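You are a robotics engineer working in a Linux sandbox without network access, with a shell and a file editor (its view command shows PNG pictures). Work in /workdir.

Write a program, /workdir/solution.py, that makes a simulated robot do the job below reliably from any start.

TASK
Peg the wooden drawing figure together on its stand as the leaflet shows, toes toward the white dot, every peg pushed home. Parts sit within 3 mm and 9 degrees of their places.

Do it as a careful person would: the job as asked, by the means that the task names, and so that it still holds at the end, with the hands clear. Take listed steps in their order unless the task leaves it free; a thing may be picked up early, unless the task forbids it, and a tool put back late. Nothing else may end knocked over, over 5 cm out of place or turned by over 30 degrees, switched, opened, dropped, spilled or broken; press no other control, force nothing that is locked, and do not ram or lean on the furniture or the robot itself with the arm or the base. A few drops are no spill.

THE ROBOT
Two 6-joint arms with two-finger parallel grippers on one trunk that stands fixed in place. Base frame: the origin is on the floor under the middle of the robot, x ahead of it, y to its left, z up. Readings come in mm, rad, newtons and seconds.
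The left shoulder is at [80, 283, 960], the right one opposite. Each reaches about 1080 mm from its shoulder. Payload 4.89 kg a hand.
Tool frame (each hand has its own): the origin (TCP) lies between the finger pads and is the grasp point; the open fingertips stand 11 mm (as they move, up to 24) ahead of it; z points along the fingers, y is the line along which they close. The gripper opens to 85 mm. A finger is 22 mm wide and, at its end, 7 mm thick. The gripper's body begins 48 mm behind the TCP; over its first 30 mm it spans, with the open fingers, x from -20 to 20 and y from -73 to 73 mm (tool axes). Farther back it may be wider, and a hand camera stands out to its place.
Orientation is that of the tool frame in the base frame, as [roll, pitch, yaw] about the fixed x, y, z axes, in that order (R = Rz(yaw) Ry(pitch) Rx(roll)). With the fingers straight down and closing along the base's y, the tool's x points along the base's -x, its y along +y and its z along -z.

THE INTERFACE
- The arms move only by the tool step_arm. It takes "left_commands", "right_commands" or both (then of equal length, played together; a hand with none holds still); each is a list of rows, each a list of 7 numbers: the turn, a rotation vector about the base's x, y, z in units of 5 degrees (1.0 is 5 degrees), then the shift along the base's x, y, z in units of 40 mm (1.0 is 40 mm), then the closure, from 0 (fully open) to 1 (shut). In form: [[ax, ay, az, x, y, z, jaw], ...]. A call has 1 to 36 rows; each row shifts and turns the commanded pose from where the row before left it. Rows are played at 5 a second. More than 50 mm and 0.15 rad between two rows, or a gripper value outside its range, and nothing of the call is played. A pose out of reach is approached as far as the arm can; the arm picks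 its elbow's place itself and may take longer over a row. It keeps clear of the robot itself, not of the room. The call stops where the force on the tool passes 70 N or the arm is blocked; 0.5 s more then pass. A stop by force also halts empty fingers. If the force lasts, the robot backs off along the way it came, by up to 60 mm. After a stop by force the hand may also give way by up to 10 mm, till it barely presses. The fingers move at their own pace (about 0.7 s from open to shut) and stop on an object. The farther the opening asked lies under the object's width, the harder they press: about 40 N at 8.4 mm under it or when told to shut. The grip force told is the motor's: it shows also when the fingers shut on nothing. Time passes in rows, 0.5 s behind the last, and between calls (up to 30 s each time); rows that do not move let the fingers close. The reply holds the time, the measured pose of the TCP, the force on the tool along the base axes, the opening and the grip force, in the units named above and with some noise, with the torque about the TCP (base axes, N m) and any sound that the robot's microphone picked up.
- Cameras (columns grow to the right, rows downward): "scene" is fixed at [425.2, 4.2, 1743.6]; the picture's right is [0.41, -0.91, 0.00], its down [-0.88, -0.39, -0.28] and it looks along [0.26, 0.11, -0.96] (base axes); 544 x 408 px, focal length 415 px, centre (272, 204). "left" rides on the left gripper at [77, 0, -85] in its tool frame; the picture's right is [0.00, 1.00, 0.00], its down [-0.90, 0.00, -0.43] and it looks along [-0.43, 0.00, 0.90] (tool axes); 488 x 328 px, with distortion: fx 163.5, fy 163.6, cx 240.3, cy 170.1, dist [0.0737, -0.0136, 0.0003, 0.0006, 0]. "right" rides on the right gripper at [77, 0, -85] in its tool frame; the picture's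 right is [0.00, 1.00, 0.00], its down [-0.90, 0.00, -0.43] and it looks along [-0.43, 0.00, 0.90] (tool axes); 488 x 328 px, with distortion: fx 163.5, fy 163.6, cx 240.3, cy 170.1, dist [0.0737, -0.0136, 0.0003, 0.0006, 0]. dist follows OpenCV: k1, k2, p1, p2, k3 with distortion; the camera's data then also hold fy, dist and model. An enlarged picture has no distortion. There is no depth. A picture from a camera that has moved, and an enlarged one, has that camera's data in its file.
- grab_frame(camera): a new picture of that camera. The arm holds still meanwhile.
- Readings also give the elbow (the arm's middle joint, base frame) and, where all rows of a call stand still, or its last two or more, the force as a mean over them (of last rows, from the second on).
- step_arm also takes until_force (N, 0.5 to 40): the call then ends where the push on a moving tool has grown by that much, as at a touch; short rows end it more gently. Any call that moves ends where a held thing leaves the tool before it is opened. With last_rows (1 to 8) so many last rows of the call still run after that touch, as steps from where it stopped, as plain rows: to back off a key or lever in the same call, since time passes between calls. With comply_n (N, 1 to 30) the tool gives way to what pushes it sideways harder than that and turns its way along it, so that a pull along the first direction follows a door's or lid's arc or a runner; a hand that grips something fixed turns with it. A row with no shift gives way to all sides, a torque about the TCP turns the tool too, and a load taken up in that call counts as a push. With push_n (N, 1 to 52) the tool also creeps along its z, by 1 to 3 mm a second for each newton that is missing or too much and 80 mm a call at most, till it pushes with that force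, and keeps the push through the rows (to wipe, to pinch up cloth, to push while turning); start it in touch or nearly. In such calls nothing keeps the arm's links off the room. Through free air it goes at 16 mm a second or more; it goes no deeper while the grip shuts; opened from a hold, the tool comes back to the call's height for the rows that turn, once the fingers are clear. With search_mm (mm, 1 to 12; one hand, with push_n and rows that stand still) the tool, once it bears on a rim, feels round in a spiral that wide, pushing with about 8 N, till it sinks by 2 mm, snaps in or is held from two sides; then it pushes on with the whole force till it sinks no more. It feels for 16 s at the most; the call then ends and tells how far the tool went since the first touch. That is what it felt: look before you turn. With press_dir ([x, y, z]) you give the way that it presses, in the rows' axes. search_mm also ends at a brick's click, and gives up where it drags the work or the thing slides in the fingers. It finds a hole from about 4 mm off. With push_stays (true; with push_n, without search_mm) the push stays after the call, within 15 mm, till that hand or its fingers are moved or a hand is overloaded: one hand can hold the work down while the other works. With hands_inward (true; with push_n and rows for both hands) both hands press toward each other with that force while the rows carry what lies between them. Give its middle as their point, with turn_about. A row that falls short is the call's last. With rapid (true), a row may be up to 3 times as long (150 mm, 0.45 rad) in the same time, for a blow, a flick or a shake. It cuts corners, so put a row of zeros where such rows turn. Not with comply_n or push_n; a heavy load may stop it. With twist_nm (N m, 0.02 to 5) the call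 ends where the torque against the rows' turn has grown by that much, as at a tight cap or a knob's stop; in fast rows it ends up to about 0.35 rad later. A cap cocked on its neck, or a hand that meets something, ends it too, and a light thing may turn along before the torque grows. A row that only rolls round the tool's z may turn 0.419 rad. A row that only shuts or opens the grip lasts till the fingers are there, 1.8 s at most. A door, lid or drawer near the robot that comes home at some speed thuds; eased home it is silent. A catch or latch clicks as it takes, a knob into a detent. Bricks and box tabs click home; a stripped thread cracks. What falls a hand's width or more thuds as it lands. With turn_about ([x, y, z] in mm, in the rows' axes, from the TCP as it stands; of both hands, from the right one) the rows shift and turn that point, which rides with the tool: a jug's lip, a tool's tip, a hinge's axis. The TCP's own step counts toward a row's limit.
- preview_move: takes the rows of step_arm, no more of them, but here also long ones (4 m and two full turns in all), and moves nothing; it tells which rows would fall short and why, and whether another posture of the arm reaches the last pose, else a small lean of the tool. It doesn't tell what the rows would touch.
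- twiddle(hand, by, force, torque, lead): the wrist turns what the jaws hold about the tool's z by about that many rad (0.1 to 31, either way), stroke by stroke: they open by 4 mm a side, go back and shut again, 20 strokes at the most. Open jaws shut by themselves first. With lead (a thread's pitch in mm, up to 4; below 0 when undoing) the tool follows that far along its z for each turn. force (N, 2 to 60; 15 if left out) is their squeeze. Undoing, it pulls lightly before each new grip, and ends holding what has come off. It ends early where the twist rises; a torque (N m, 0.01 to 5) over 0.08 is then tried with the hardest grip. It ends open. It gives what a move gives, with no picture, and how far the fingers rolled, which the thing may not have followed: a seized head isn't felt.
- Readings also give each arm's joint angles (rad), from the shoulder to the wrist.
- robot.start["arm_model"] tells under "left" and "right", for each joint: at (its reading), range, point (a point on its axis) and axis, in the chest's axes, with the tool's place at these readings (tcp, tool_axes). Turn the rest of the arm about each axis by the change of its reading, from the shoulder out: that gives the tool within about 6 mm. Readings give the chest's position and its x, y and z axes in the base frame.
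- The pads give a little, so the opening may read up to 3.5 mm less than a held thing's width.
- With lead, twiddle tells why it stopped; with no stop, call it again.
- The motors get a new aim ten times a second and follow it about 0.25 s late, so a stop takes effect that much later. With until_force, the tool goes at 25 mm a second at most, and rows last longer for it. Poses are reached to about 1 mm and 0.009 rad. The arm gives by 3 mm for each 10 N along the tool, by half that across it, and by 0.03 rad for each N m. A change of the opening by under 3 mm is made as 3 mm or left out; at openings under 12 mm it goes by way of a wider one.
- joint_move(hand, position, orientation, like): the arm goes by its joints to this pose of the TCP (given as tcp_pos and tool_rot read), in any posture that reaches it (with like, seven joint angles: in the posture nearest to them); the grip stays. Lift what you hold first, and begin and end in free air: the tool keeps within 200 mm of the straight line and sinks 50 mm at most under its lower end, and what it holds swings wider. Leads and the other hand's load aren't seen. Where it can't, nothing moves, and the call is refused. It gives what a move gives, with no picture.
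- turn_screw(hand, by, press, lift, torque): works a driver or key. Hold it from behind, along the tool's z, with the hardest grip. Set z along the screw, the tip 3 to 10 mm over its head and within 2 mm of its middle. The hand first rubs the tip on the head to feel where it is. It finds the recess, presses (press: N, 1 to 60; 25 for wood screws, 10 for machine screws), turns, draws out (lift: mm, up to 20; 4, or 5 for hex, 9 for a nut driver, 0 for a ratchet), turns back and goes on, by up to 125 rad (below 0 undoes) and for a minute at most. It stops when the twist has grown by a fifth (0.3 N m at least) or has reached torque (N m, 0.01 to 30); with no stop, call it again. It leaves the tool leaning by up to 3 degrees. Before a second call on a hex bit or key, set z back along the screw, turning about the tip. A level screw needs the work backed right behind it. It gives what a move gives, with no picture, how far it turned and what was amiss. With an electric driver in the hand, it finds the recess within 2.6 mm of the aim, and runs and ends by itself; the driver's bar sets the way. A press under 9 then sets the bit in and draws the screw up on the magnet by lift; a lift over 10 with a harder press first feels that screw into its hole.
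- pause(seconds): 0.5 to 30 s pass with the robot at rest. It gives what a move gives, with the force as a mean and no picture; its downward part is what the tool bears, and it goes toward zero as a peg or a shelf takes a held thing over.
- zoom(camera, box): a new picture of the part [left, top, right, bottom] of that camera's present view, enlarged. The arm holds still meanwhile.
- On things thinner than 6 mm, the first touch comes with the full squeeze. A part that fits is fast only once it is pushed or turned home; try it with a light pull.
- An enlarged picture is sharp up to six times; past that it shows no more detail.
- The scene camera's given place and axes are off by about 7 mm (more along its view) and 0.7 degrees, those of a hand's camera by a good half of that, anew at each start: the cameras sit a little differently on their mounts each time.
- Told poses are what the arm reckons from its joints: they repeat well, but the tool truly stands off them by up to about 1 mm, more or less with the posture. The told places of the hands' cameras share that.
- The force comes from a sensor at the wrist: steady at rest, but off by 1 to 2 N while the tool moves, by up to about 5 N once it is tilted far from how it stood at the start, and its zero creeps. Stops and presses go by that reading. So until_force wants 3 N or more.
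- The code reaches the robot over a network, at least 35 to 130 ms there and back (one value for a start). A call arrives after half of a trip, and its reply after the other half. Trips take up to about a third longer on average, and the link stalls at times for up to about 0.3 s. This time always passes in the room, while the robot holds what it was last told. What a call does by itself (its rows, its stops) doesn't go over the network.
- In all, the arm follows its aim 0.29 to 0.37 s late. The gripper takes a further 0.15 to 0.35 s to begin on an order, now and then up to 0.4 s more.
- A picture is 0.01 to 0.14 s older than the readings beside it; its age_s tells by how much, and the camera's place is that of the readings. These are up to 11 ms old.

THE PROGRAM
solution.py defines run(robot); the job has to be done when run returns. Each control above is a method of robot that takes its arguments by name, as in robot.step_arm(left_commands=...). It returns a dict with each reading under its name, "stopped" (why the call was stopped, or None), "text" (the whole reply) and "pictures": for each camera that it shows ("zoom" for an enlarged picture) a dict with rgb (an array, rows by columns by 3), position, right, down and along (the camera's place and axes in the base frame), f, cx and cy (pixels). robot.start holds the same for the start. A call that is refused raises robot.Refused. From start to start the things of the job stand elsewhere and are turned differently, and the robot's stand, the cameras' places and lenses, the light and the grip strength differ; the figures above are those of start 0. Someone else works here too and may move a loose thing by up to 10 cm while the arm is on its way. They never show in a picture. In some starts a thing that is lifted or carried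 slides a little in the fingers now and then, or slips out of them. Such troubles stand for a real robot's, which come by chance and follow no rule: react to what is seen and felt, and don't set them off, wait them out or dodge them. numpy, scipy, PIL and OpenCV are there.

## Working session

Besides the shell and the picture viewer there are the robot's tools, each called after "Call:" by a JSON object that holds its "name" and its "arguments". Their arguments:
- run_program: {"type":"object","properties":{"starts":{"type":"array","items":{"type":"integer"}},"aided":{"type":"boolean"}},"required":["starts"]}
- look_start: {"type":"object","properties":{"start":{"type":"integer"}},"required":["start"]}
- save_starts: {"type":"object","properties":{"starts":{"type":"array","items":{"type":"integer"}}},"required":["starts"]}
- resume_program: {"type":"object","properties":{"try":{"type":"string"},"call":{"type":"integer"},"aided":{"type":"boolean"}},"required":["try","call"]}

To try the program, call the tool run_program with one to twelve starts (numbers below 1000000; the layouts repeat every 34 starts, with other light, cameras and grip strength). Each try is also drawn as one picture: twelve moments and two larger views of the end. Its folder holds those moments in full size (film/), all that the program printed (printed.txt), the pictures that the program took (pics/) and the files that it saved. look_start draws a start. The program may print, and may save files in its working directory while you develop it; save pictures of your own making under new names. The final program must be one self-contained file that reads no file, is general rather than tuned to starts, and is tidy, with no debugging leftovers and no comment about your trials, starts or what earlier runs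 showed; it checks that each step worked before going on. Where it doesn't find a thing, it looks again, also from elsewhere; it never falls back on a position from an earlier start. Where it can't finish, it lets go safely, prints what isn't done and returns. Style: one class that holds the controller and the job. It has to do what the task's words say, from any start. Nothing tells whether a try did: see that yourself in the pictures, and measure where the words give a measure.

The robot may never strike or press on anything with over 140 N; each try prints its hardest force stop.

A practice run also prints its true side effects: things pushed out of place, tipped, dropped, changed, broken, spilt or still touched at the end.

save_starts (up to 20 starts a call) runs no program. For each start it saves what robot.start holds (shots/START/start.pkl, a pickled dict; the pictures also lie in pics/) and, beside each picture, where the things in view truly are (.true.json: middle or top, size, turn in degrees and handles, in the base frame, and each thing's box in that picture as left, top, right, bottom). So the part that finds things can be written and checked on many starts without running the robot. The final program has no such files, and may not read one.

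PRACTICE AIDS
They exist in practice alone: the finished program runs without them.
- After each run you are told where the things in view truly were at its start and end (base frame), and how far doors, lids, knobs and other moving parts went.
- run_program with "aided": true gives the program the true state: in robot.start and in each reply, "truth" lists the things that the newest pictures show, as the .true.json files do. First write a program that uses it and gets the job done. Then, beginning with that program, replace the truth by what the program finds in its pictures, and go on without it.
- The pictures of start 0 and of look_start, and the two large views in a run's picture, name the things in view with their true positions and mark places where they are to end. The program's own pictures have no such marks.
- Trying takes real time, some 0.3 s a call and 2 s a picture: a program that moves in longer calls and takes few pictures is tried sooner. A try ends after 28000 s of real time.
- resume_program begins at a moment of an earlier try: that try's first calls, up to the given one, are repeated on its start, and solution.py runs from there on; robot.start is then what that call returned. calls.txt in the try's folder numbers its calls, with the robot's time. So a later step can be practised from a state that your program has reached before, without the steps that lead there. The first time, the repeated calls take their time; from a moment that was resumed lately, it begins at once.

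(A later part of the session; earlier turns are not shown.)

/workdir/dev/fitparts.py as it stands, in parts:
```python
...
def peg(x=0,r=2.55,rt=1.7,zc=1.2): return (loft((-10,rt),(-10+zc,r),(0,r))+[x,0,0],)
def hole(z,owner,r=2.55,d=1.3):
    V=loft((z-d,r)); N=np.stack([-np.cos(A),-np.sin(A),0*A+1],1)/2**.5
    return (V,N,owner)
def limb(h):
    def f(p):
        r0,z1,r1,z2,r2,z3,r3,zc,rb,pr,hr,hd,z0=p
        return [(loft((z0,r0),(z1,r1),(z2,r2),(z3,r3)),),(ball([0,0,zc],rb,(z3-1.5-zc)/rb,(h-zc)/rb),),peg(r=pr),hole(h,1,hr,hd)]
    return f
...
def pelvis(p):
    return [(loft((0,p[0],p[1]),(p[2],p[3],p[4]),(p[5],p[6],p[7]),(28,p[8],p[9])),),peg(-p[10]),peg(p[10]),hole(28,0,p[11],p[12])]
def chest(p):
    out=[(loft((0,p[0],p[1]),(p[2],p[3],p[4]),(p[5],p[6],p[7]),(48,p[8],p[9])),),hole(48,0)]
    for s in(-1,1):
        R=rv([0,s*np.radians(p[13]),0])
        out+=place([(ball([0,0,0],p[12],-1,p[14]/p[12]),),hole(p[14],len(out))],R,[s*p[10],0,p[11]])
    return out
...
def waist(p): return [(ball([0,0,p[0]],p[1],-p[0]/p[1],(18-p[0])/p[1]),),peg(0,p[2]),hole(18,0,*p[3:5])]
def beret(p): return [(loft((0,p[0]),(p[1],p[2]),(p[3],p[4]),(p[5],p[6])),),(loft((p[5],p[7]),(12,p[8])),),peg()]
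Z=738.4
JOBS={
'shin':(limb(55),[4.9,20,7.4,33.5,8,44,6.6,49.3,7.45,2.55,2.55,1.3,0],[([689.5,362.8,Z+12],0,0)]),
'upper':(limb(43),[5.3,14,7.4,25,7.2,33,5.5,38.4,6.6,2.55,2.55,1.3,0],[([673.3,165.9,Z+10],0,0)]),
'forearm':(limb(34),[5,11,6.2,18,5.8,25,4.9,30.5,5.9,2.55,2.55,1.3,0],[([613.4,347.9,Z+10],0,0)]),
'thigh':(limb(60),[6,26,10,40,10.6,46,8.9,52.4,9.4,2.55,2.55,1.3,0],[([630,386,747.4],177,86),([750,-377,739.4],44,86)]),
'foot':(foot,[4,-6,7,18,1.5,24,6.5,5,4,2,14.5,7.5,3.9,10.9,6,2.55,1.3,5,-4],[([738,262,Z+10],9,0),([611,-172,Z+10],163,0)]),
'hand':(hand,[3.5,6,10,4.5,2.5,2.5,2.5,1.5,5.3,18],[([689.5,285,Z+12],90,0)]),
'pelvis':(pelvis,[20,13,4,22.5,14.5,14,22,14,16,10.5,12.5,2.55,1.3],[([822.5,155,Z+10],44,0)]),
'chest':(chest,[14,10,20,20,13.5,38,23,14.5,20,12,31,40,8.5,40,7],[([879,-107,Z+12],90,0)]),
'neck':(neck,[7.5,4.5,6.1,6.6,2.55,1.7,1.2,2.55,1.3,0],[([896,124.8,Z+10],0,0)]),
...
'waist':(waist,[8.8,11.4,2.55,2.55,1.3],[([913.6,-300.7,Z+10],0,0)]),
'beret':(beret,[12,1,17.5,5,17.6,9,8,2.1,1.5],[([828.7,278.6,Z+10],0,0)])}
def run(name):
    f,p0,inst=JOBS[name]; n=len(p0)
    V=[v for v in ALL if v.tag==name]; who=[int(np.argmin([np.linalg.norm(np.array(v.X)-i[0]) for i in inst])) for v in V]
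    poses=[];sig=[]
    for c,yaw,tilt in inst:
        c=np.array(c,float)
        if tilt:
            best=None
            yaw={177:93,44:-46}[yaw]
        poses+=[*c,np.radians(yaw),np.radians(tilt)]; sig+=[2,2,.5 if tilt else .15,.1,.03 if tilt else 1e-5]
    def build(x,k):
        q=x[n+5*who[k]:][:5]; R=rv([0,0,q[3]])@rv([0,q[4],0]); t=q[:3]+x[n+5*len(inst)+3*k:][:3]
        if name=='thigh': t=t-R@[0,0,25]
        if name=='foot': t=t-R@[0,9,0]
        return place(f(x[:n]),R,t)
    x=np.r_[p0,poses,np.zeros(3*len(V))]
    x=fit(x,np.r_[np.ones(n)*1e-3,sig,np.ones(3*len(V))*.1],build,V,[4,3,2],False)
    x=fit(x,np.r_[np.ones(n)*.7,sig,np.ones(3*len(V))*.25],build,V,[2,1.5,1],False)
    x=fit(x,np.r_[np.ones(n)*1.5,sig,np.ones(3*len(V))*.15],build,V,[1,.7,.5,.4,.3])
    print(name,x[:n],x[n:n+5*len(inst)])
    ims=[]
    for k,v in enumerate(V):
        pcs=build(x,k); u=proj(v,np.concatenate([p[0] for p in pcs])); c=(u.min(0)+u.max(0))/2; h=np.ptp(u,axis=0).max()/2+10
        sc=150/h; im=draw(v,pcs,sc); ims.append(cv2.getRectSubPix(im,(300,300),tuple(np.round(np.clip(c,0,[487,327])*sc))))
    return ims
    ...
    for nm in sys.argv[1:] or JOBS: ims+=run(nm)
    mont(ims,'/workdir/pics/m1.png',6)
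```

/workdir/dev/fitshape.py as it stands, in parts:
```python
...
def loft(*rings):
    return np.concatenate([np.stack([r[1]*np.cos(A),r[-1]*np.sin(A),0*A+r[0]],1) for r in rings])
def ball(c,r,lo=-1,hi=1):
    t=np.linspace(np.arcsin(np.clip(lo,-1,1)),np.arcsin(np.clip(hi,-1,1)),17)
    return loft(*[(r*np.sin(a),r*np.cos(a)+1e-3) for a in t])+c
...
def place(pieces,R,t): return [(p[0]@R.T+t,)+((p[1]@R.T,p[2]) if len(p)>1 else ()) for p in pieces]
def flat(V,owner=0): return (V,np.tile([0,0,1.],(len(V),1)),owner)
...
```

View /workdir/pics/m2.png

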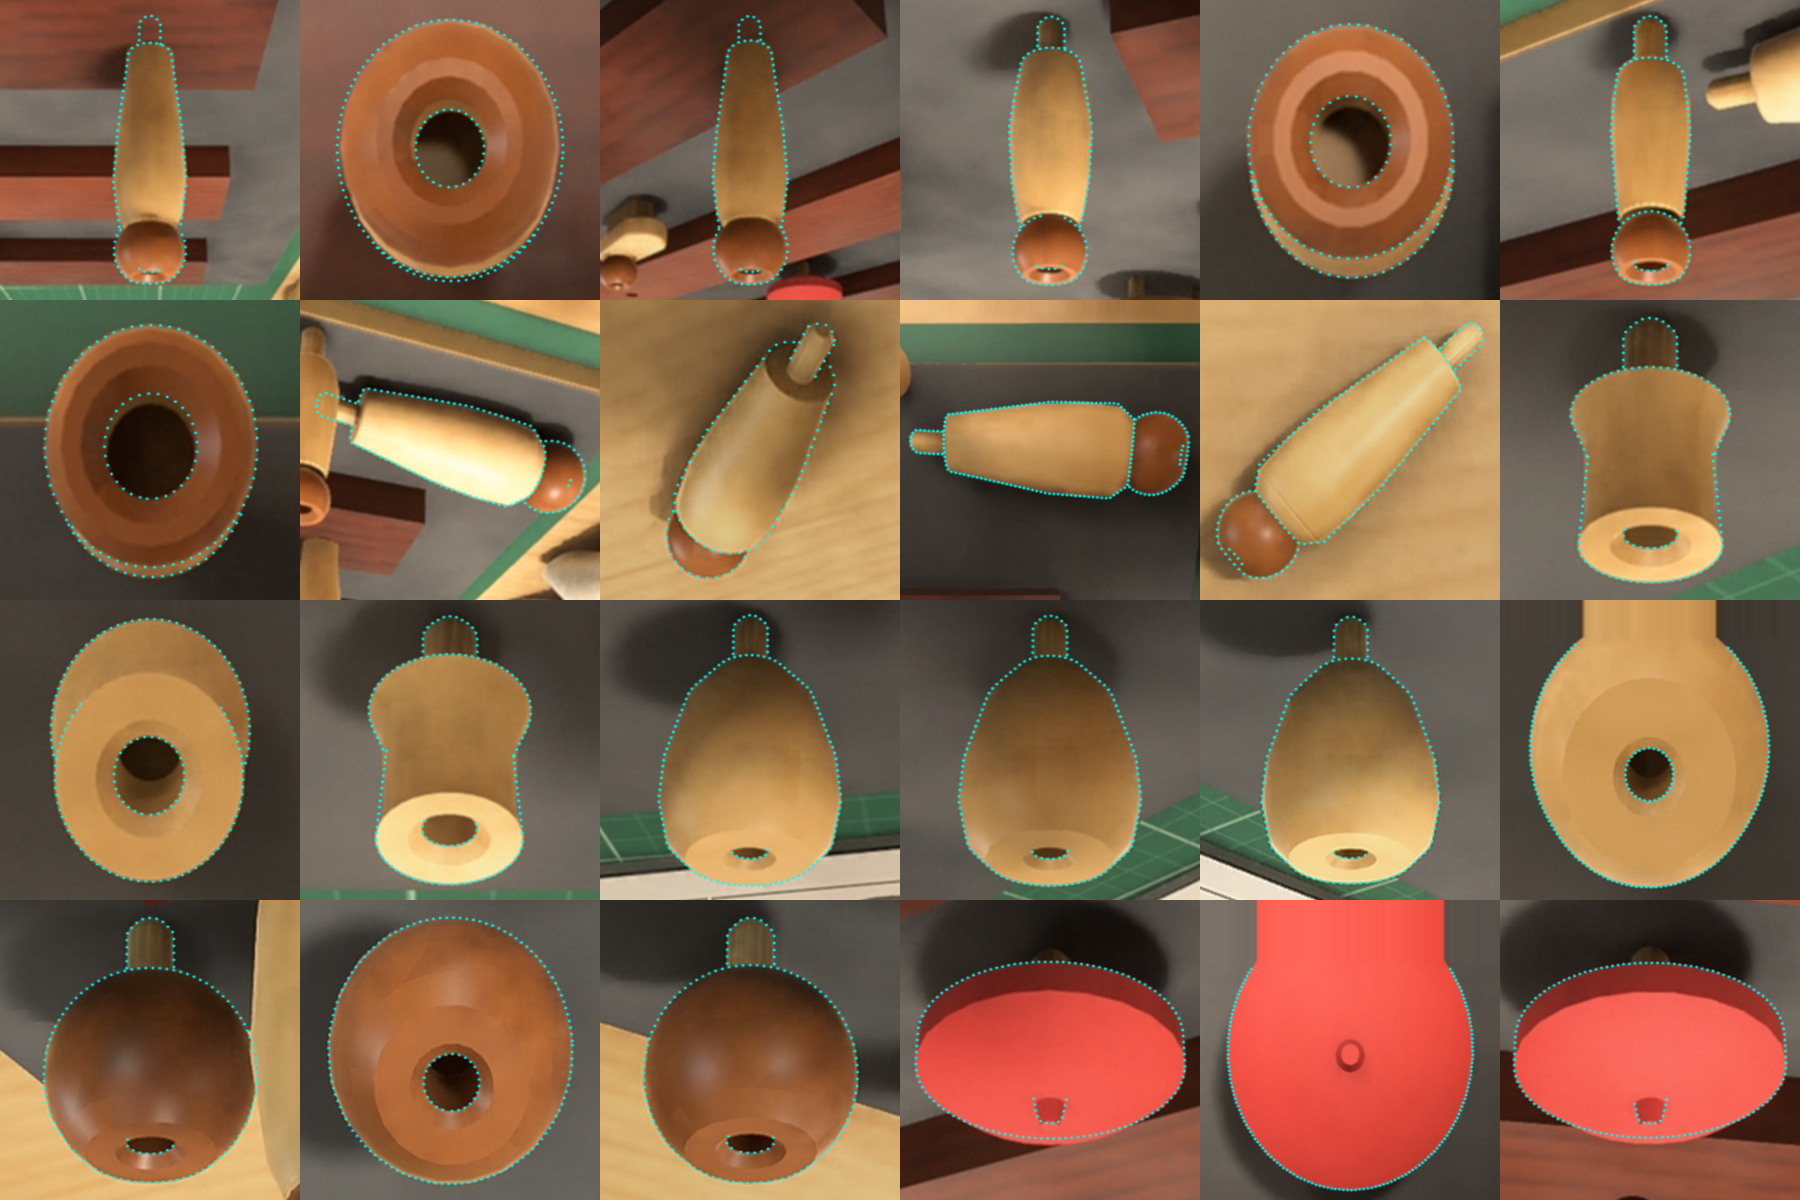

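View /workdir/pics/m1.png

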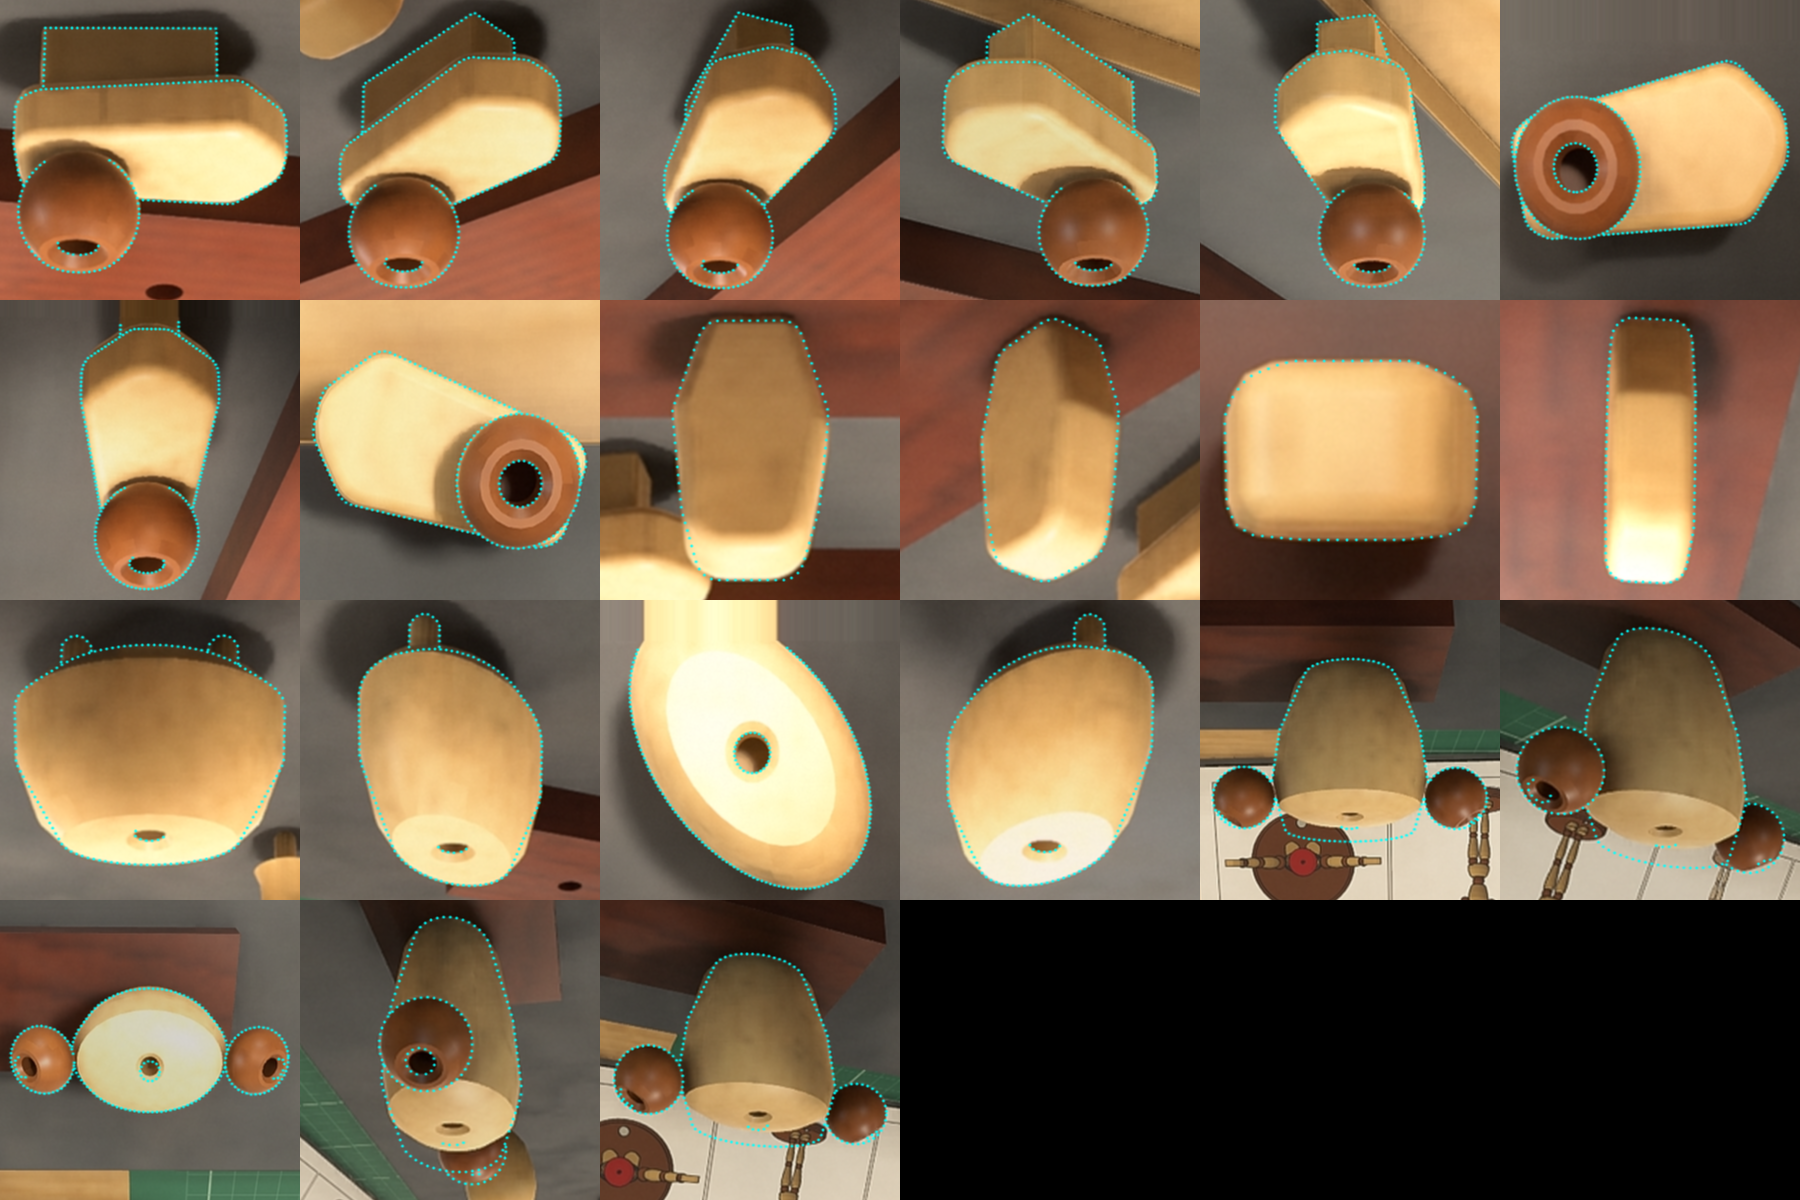

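```bash
cd /workdir; python3 - <<'EOF'
s=open('dev/fitparts.py').read()
s=s.replace("(48,p[8],p[9])),),hole(48,0)]","(p[15],p[8],p[9])),),hole(p[15],0),flat(loft((p[15],3.8)),0)]")
s=s.replace("hole(p[14],len(out))]","hole(p[14],len(out)),flat(loft((p[14],p[16])),len(out))]")
s=s.replace("out+=place([(ball([0,0,0],p[12],-1,p[14]/p[12]),)","out+=place([(ball([0,0,0],p[12],-1,p[14]/p[12]),)")
s=s.replace("[14,10,20,20,13.5,38,23,14.5,20,12,31,40,8.5,40,7],[([879,-107,Z+12]","[13.3,9,16,19.5,13,34,22,14.7,20.5,13.5,29.1,38.6,8.5,48,6.5,44,3.8],[([880,-107.4,Z+12]")
s=s.replace("(p[5],p[6],p[7]),(28,p[8],p[9])),)","(p[5],p[6],p[7]),(p[13],p[14],p[15]),(28,p[8],p[9])),)").replace("[20,13,4,22.5,14.5,14,22,14,16,10.5,12.5,2.55,1.3]","[19,12.3,4,22.7,14.5,13.8,22.1,14.1,15,9.6,12.5,2.55,1.3,24,18.5,11.8]")
s=s.replace("[12,1,17.5,5,17.6,9,8,2.1,1.5],[([828.7,278.6,Z+10]","[15,2,17.5,6.5,17.6,10,11,2.1,1.5],[([828.7,278.6,Z+9.8]")
s=s.replace("(loft((p[5],p[7]),(12,p[8])),),peg()]","(loft((p[5],p[7]),(p[9],p[8])),),peg()]").replace("2.1,1.5],[([828.7","2.1,1.5,13],[([828.7")
s=s.replace("hr,hd,z0=p","hr,hd,z0,h=p").replace("2.55,2.55,1.3,0],[([689.5","2.55,2.55,1.3,0,54.6],[([689.5").replace("2.55,2.55,1.3,0],[([673.3","2.55,2.55,1.3,0,42.5],[([673.3").replace("2.55,2.55,1.3,0],[([613.4","2.55,2.55,1.3,0,33.5],[([613.4").replace("2.55,2.55,1.3,0],[([630","2.55,2.55,1.3,0,60],[([630")
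s=s.replace("    def f(p):\n","    def f(p):\n").replace("peg(r=pr),hole(h,1,hr,hd)]","peg(r=pr),hole(h,1,2.52,1.3),flat(loft((h,hr+1.3)),1)]")
s=s.replace("[6,26,10,40,10.6,46,8.9,52.4,9.4","[6,27,10.2,40,10.5,47,8,53,8.8").replace("[630,386,747.4]","[629.5,386,746.9]").replace("[750,-377,739.4]","[750.4,-377.5,738.9]")
s=s.replace("sig+=[2,2,.5 if tilt else .15,.1,.03 if tilt else 1e-5]","sig+=[2,2,.1 if tilt else .1,.1,.01 if tilt else 1e-5]")
s=s.replace("sc=150/h","sc=130/h").replace("(300,300)","(260,260)")
open('dev/fitparts.py','w').write(s)
EOF
OMP_NUM_THREADS=1 python3 dev/fitparts.py chest pelvis beret thigh shin upper forearm | grep -v med
```

```text
chest [13.41  9.01 15.87 19.58 13.3  33.26 21.58 14.82 18.75 12.01 29.09 38.41  8.46 48.11  7.35 43.97  4.25] [ 879.88 -107.49  750.53    1.57    0.  ]
pelvis [17.89  9.4   3.78 22.72 14.55 13.09 22.19 14.21 14.23  9.12 12.7   2.51  1.27 24.   18.21 11.66] [822.43 154.62 747.91   0.77  -0.  ]
beret [14.8   1.98 17.59  6.26 17.65 10.24 12.27  2.17  1.67 12.65] [828.78 278.6  748.87   0.02  -0.  ]
thigh [ 6.48 26.54 10.46 42.45 10.62 46.66  7.5  52.43  9.31  2.6   2.55  1.3  -0.08 60.48] [ 629.42  385.75  747.1     1.51    1.5   750.83 -377.83  739.07   -0.86    1.5 ]
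shin [ 5.11 20.27  7.39 32.66  8.09 43.31  6.74 49.43  7.37  2.54  2.44  1.3  -0.03 54.89] [689.38 362.81 750.41   0.03   0.  ]
upper [ 5.8  13.88  7.72 24.83  7.05 32.74  5.69 38.68  6.59  2.62  2.43  1.3   0.   43.02] [673.29 165.9  748.25   0.46   0.  ]
forearm [ 5.36 10.51  6.21 17.98  5.54 25.11  4.95 30.56  5.86  2.62  2.45  1.3   0.37 34.02] [613.37 347.9  748.26   0.02   0.  ]
```

View /workdir/pics/m1.png

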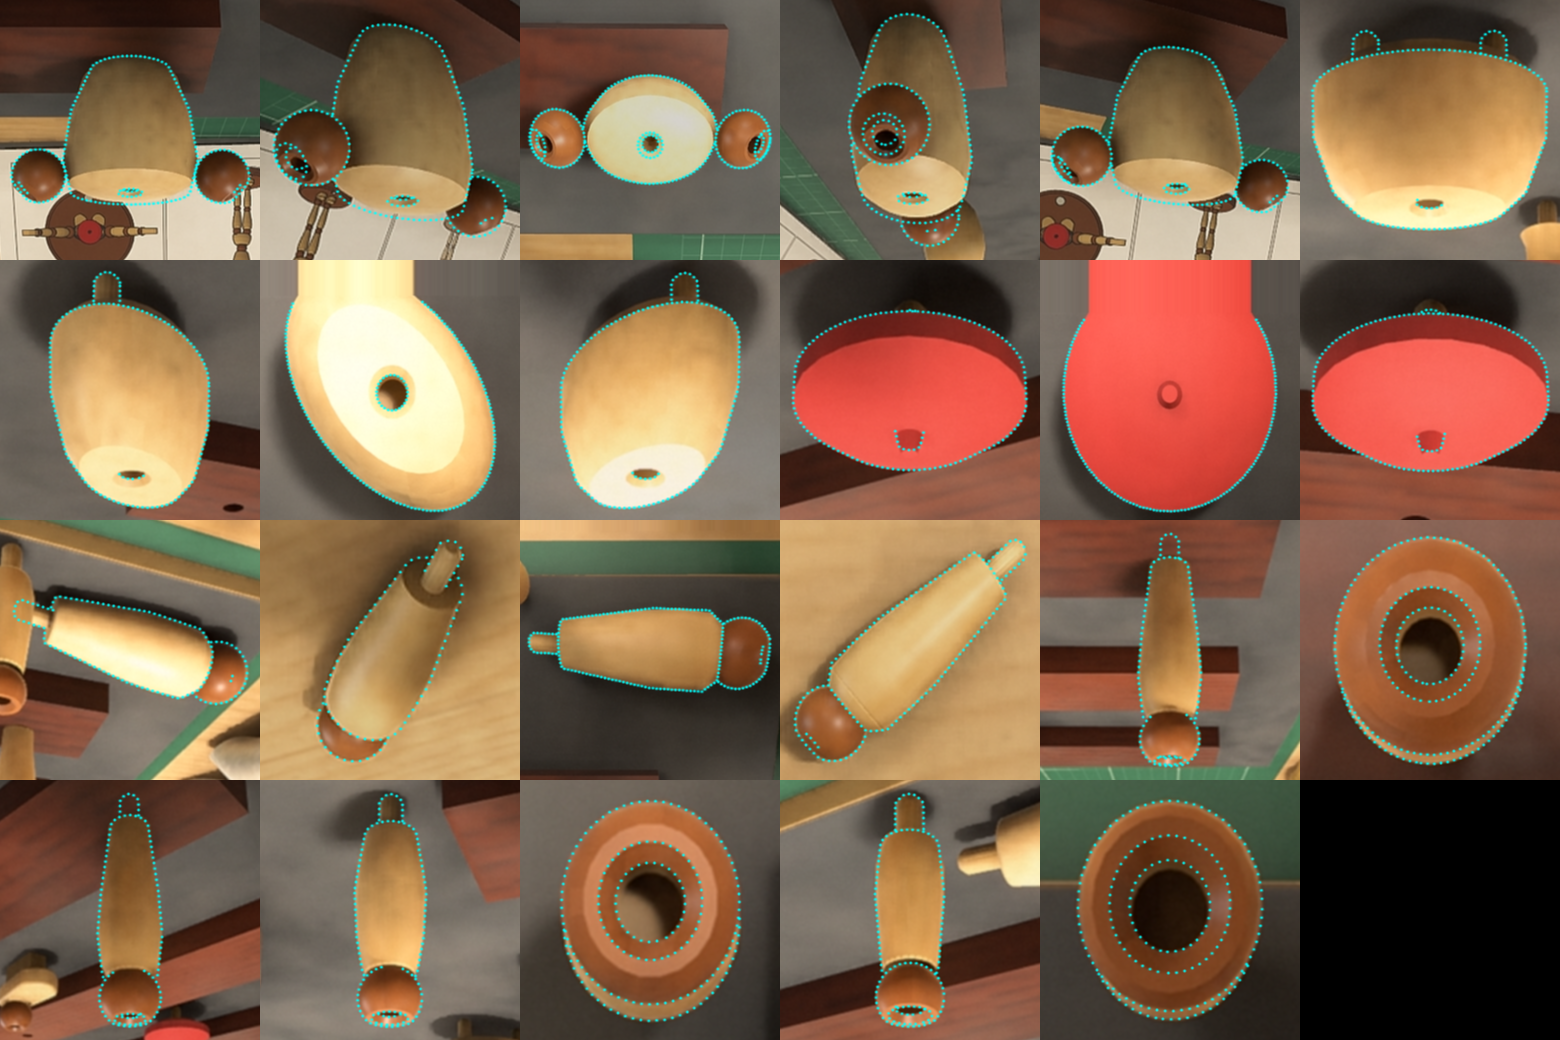

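```bash
cd /workdir; python3 - <<'EOF'
s=open('dev/fitparts.py').read()
s=s.replace("[13.3,9,16,19.5,13,34,22,14.7,20.5,13.5,29.1,38.6,8.5,48,6.5,44,3.8]","[13.4,9,14,19.2,13,32,21.7,14.7,18.7,11,29.1,38.4,8.46,37,7,44,3.8]")
s=s.replace("sig+=[2,2,.1 if tilt else .1,.1,.01 if tilt else 1e-5]","sig+=[2,2,.5 if tilt else .1,.1,.1 if tilt else 1e-5]").replace("poses+=[*c,np.radians(yaw),np.radians(tilt)]","poses+=[*c,np.radians(yaw),np.radians(tilt and 84)]")
s=s.replace("[629.5,386,746.9]","[629.5,386,746.4]").replace("[750.4,-377.5,738.9]","[750.4,-377.5,738.4]").replace("[6,27,10.2,40,10.5,47,8,53,8.8","[6.4,27,10.2,40,10.3,47,8,52.5,9.2")
s=s.replace("np.ones(n)*1.5,sig","np.where(np.array(p0)==37,6,1.5),sig")
s=s.replace("sc=130/h","sc=170/h").replace("(260,260)","(340,340)").replace("m1.png',6","m1.png',5")
open('dev/fitparts.py','w').write(s)
EOF
OMP_NUM_THREADS=1 python3 dev/fitparts.py chest thigh | grep -v med
```

```text
chest [13.53  9.05 14.16 19.45 12.85 32.88 21.52 14.89 19.25 12.77 29.1  38.33  8.44 33.19  7.24 42.09  4.5 ] [ 879.79 -107.54  750.66    1.57    0.  ]
thigh [ 6.47 26.5  10.44 42.41 10.59 46.57  7.55 52.35  9.29  2.59  2.55  1.3  -0.09 60.36] [ 629.33  385.77  747.45    1.51    1.5   750.79 -377.87  739.3    -0.86    1.5 ]
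```

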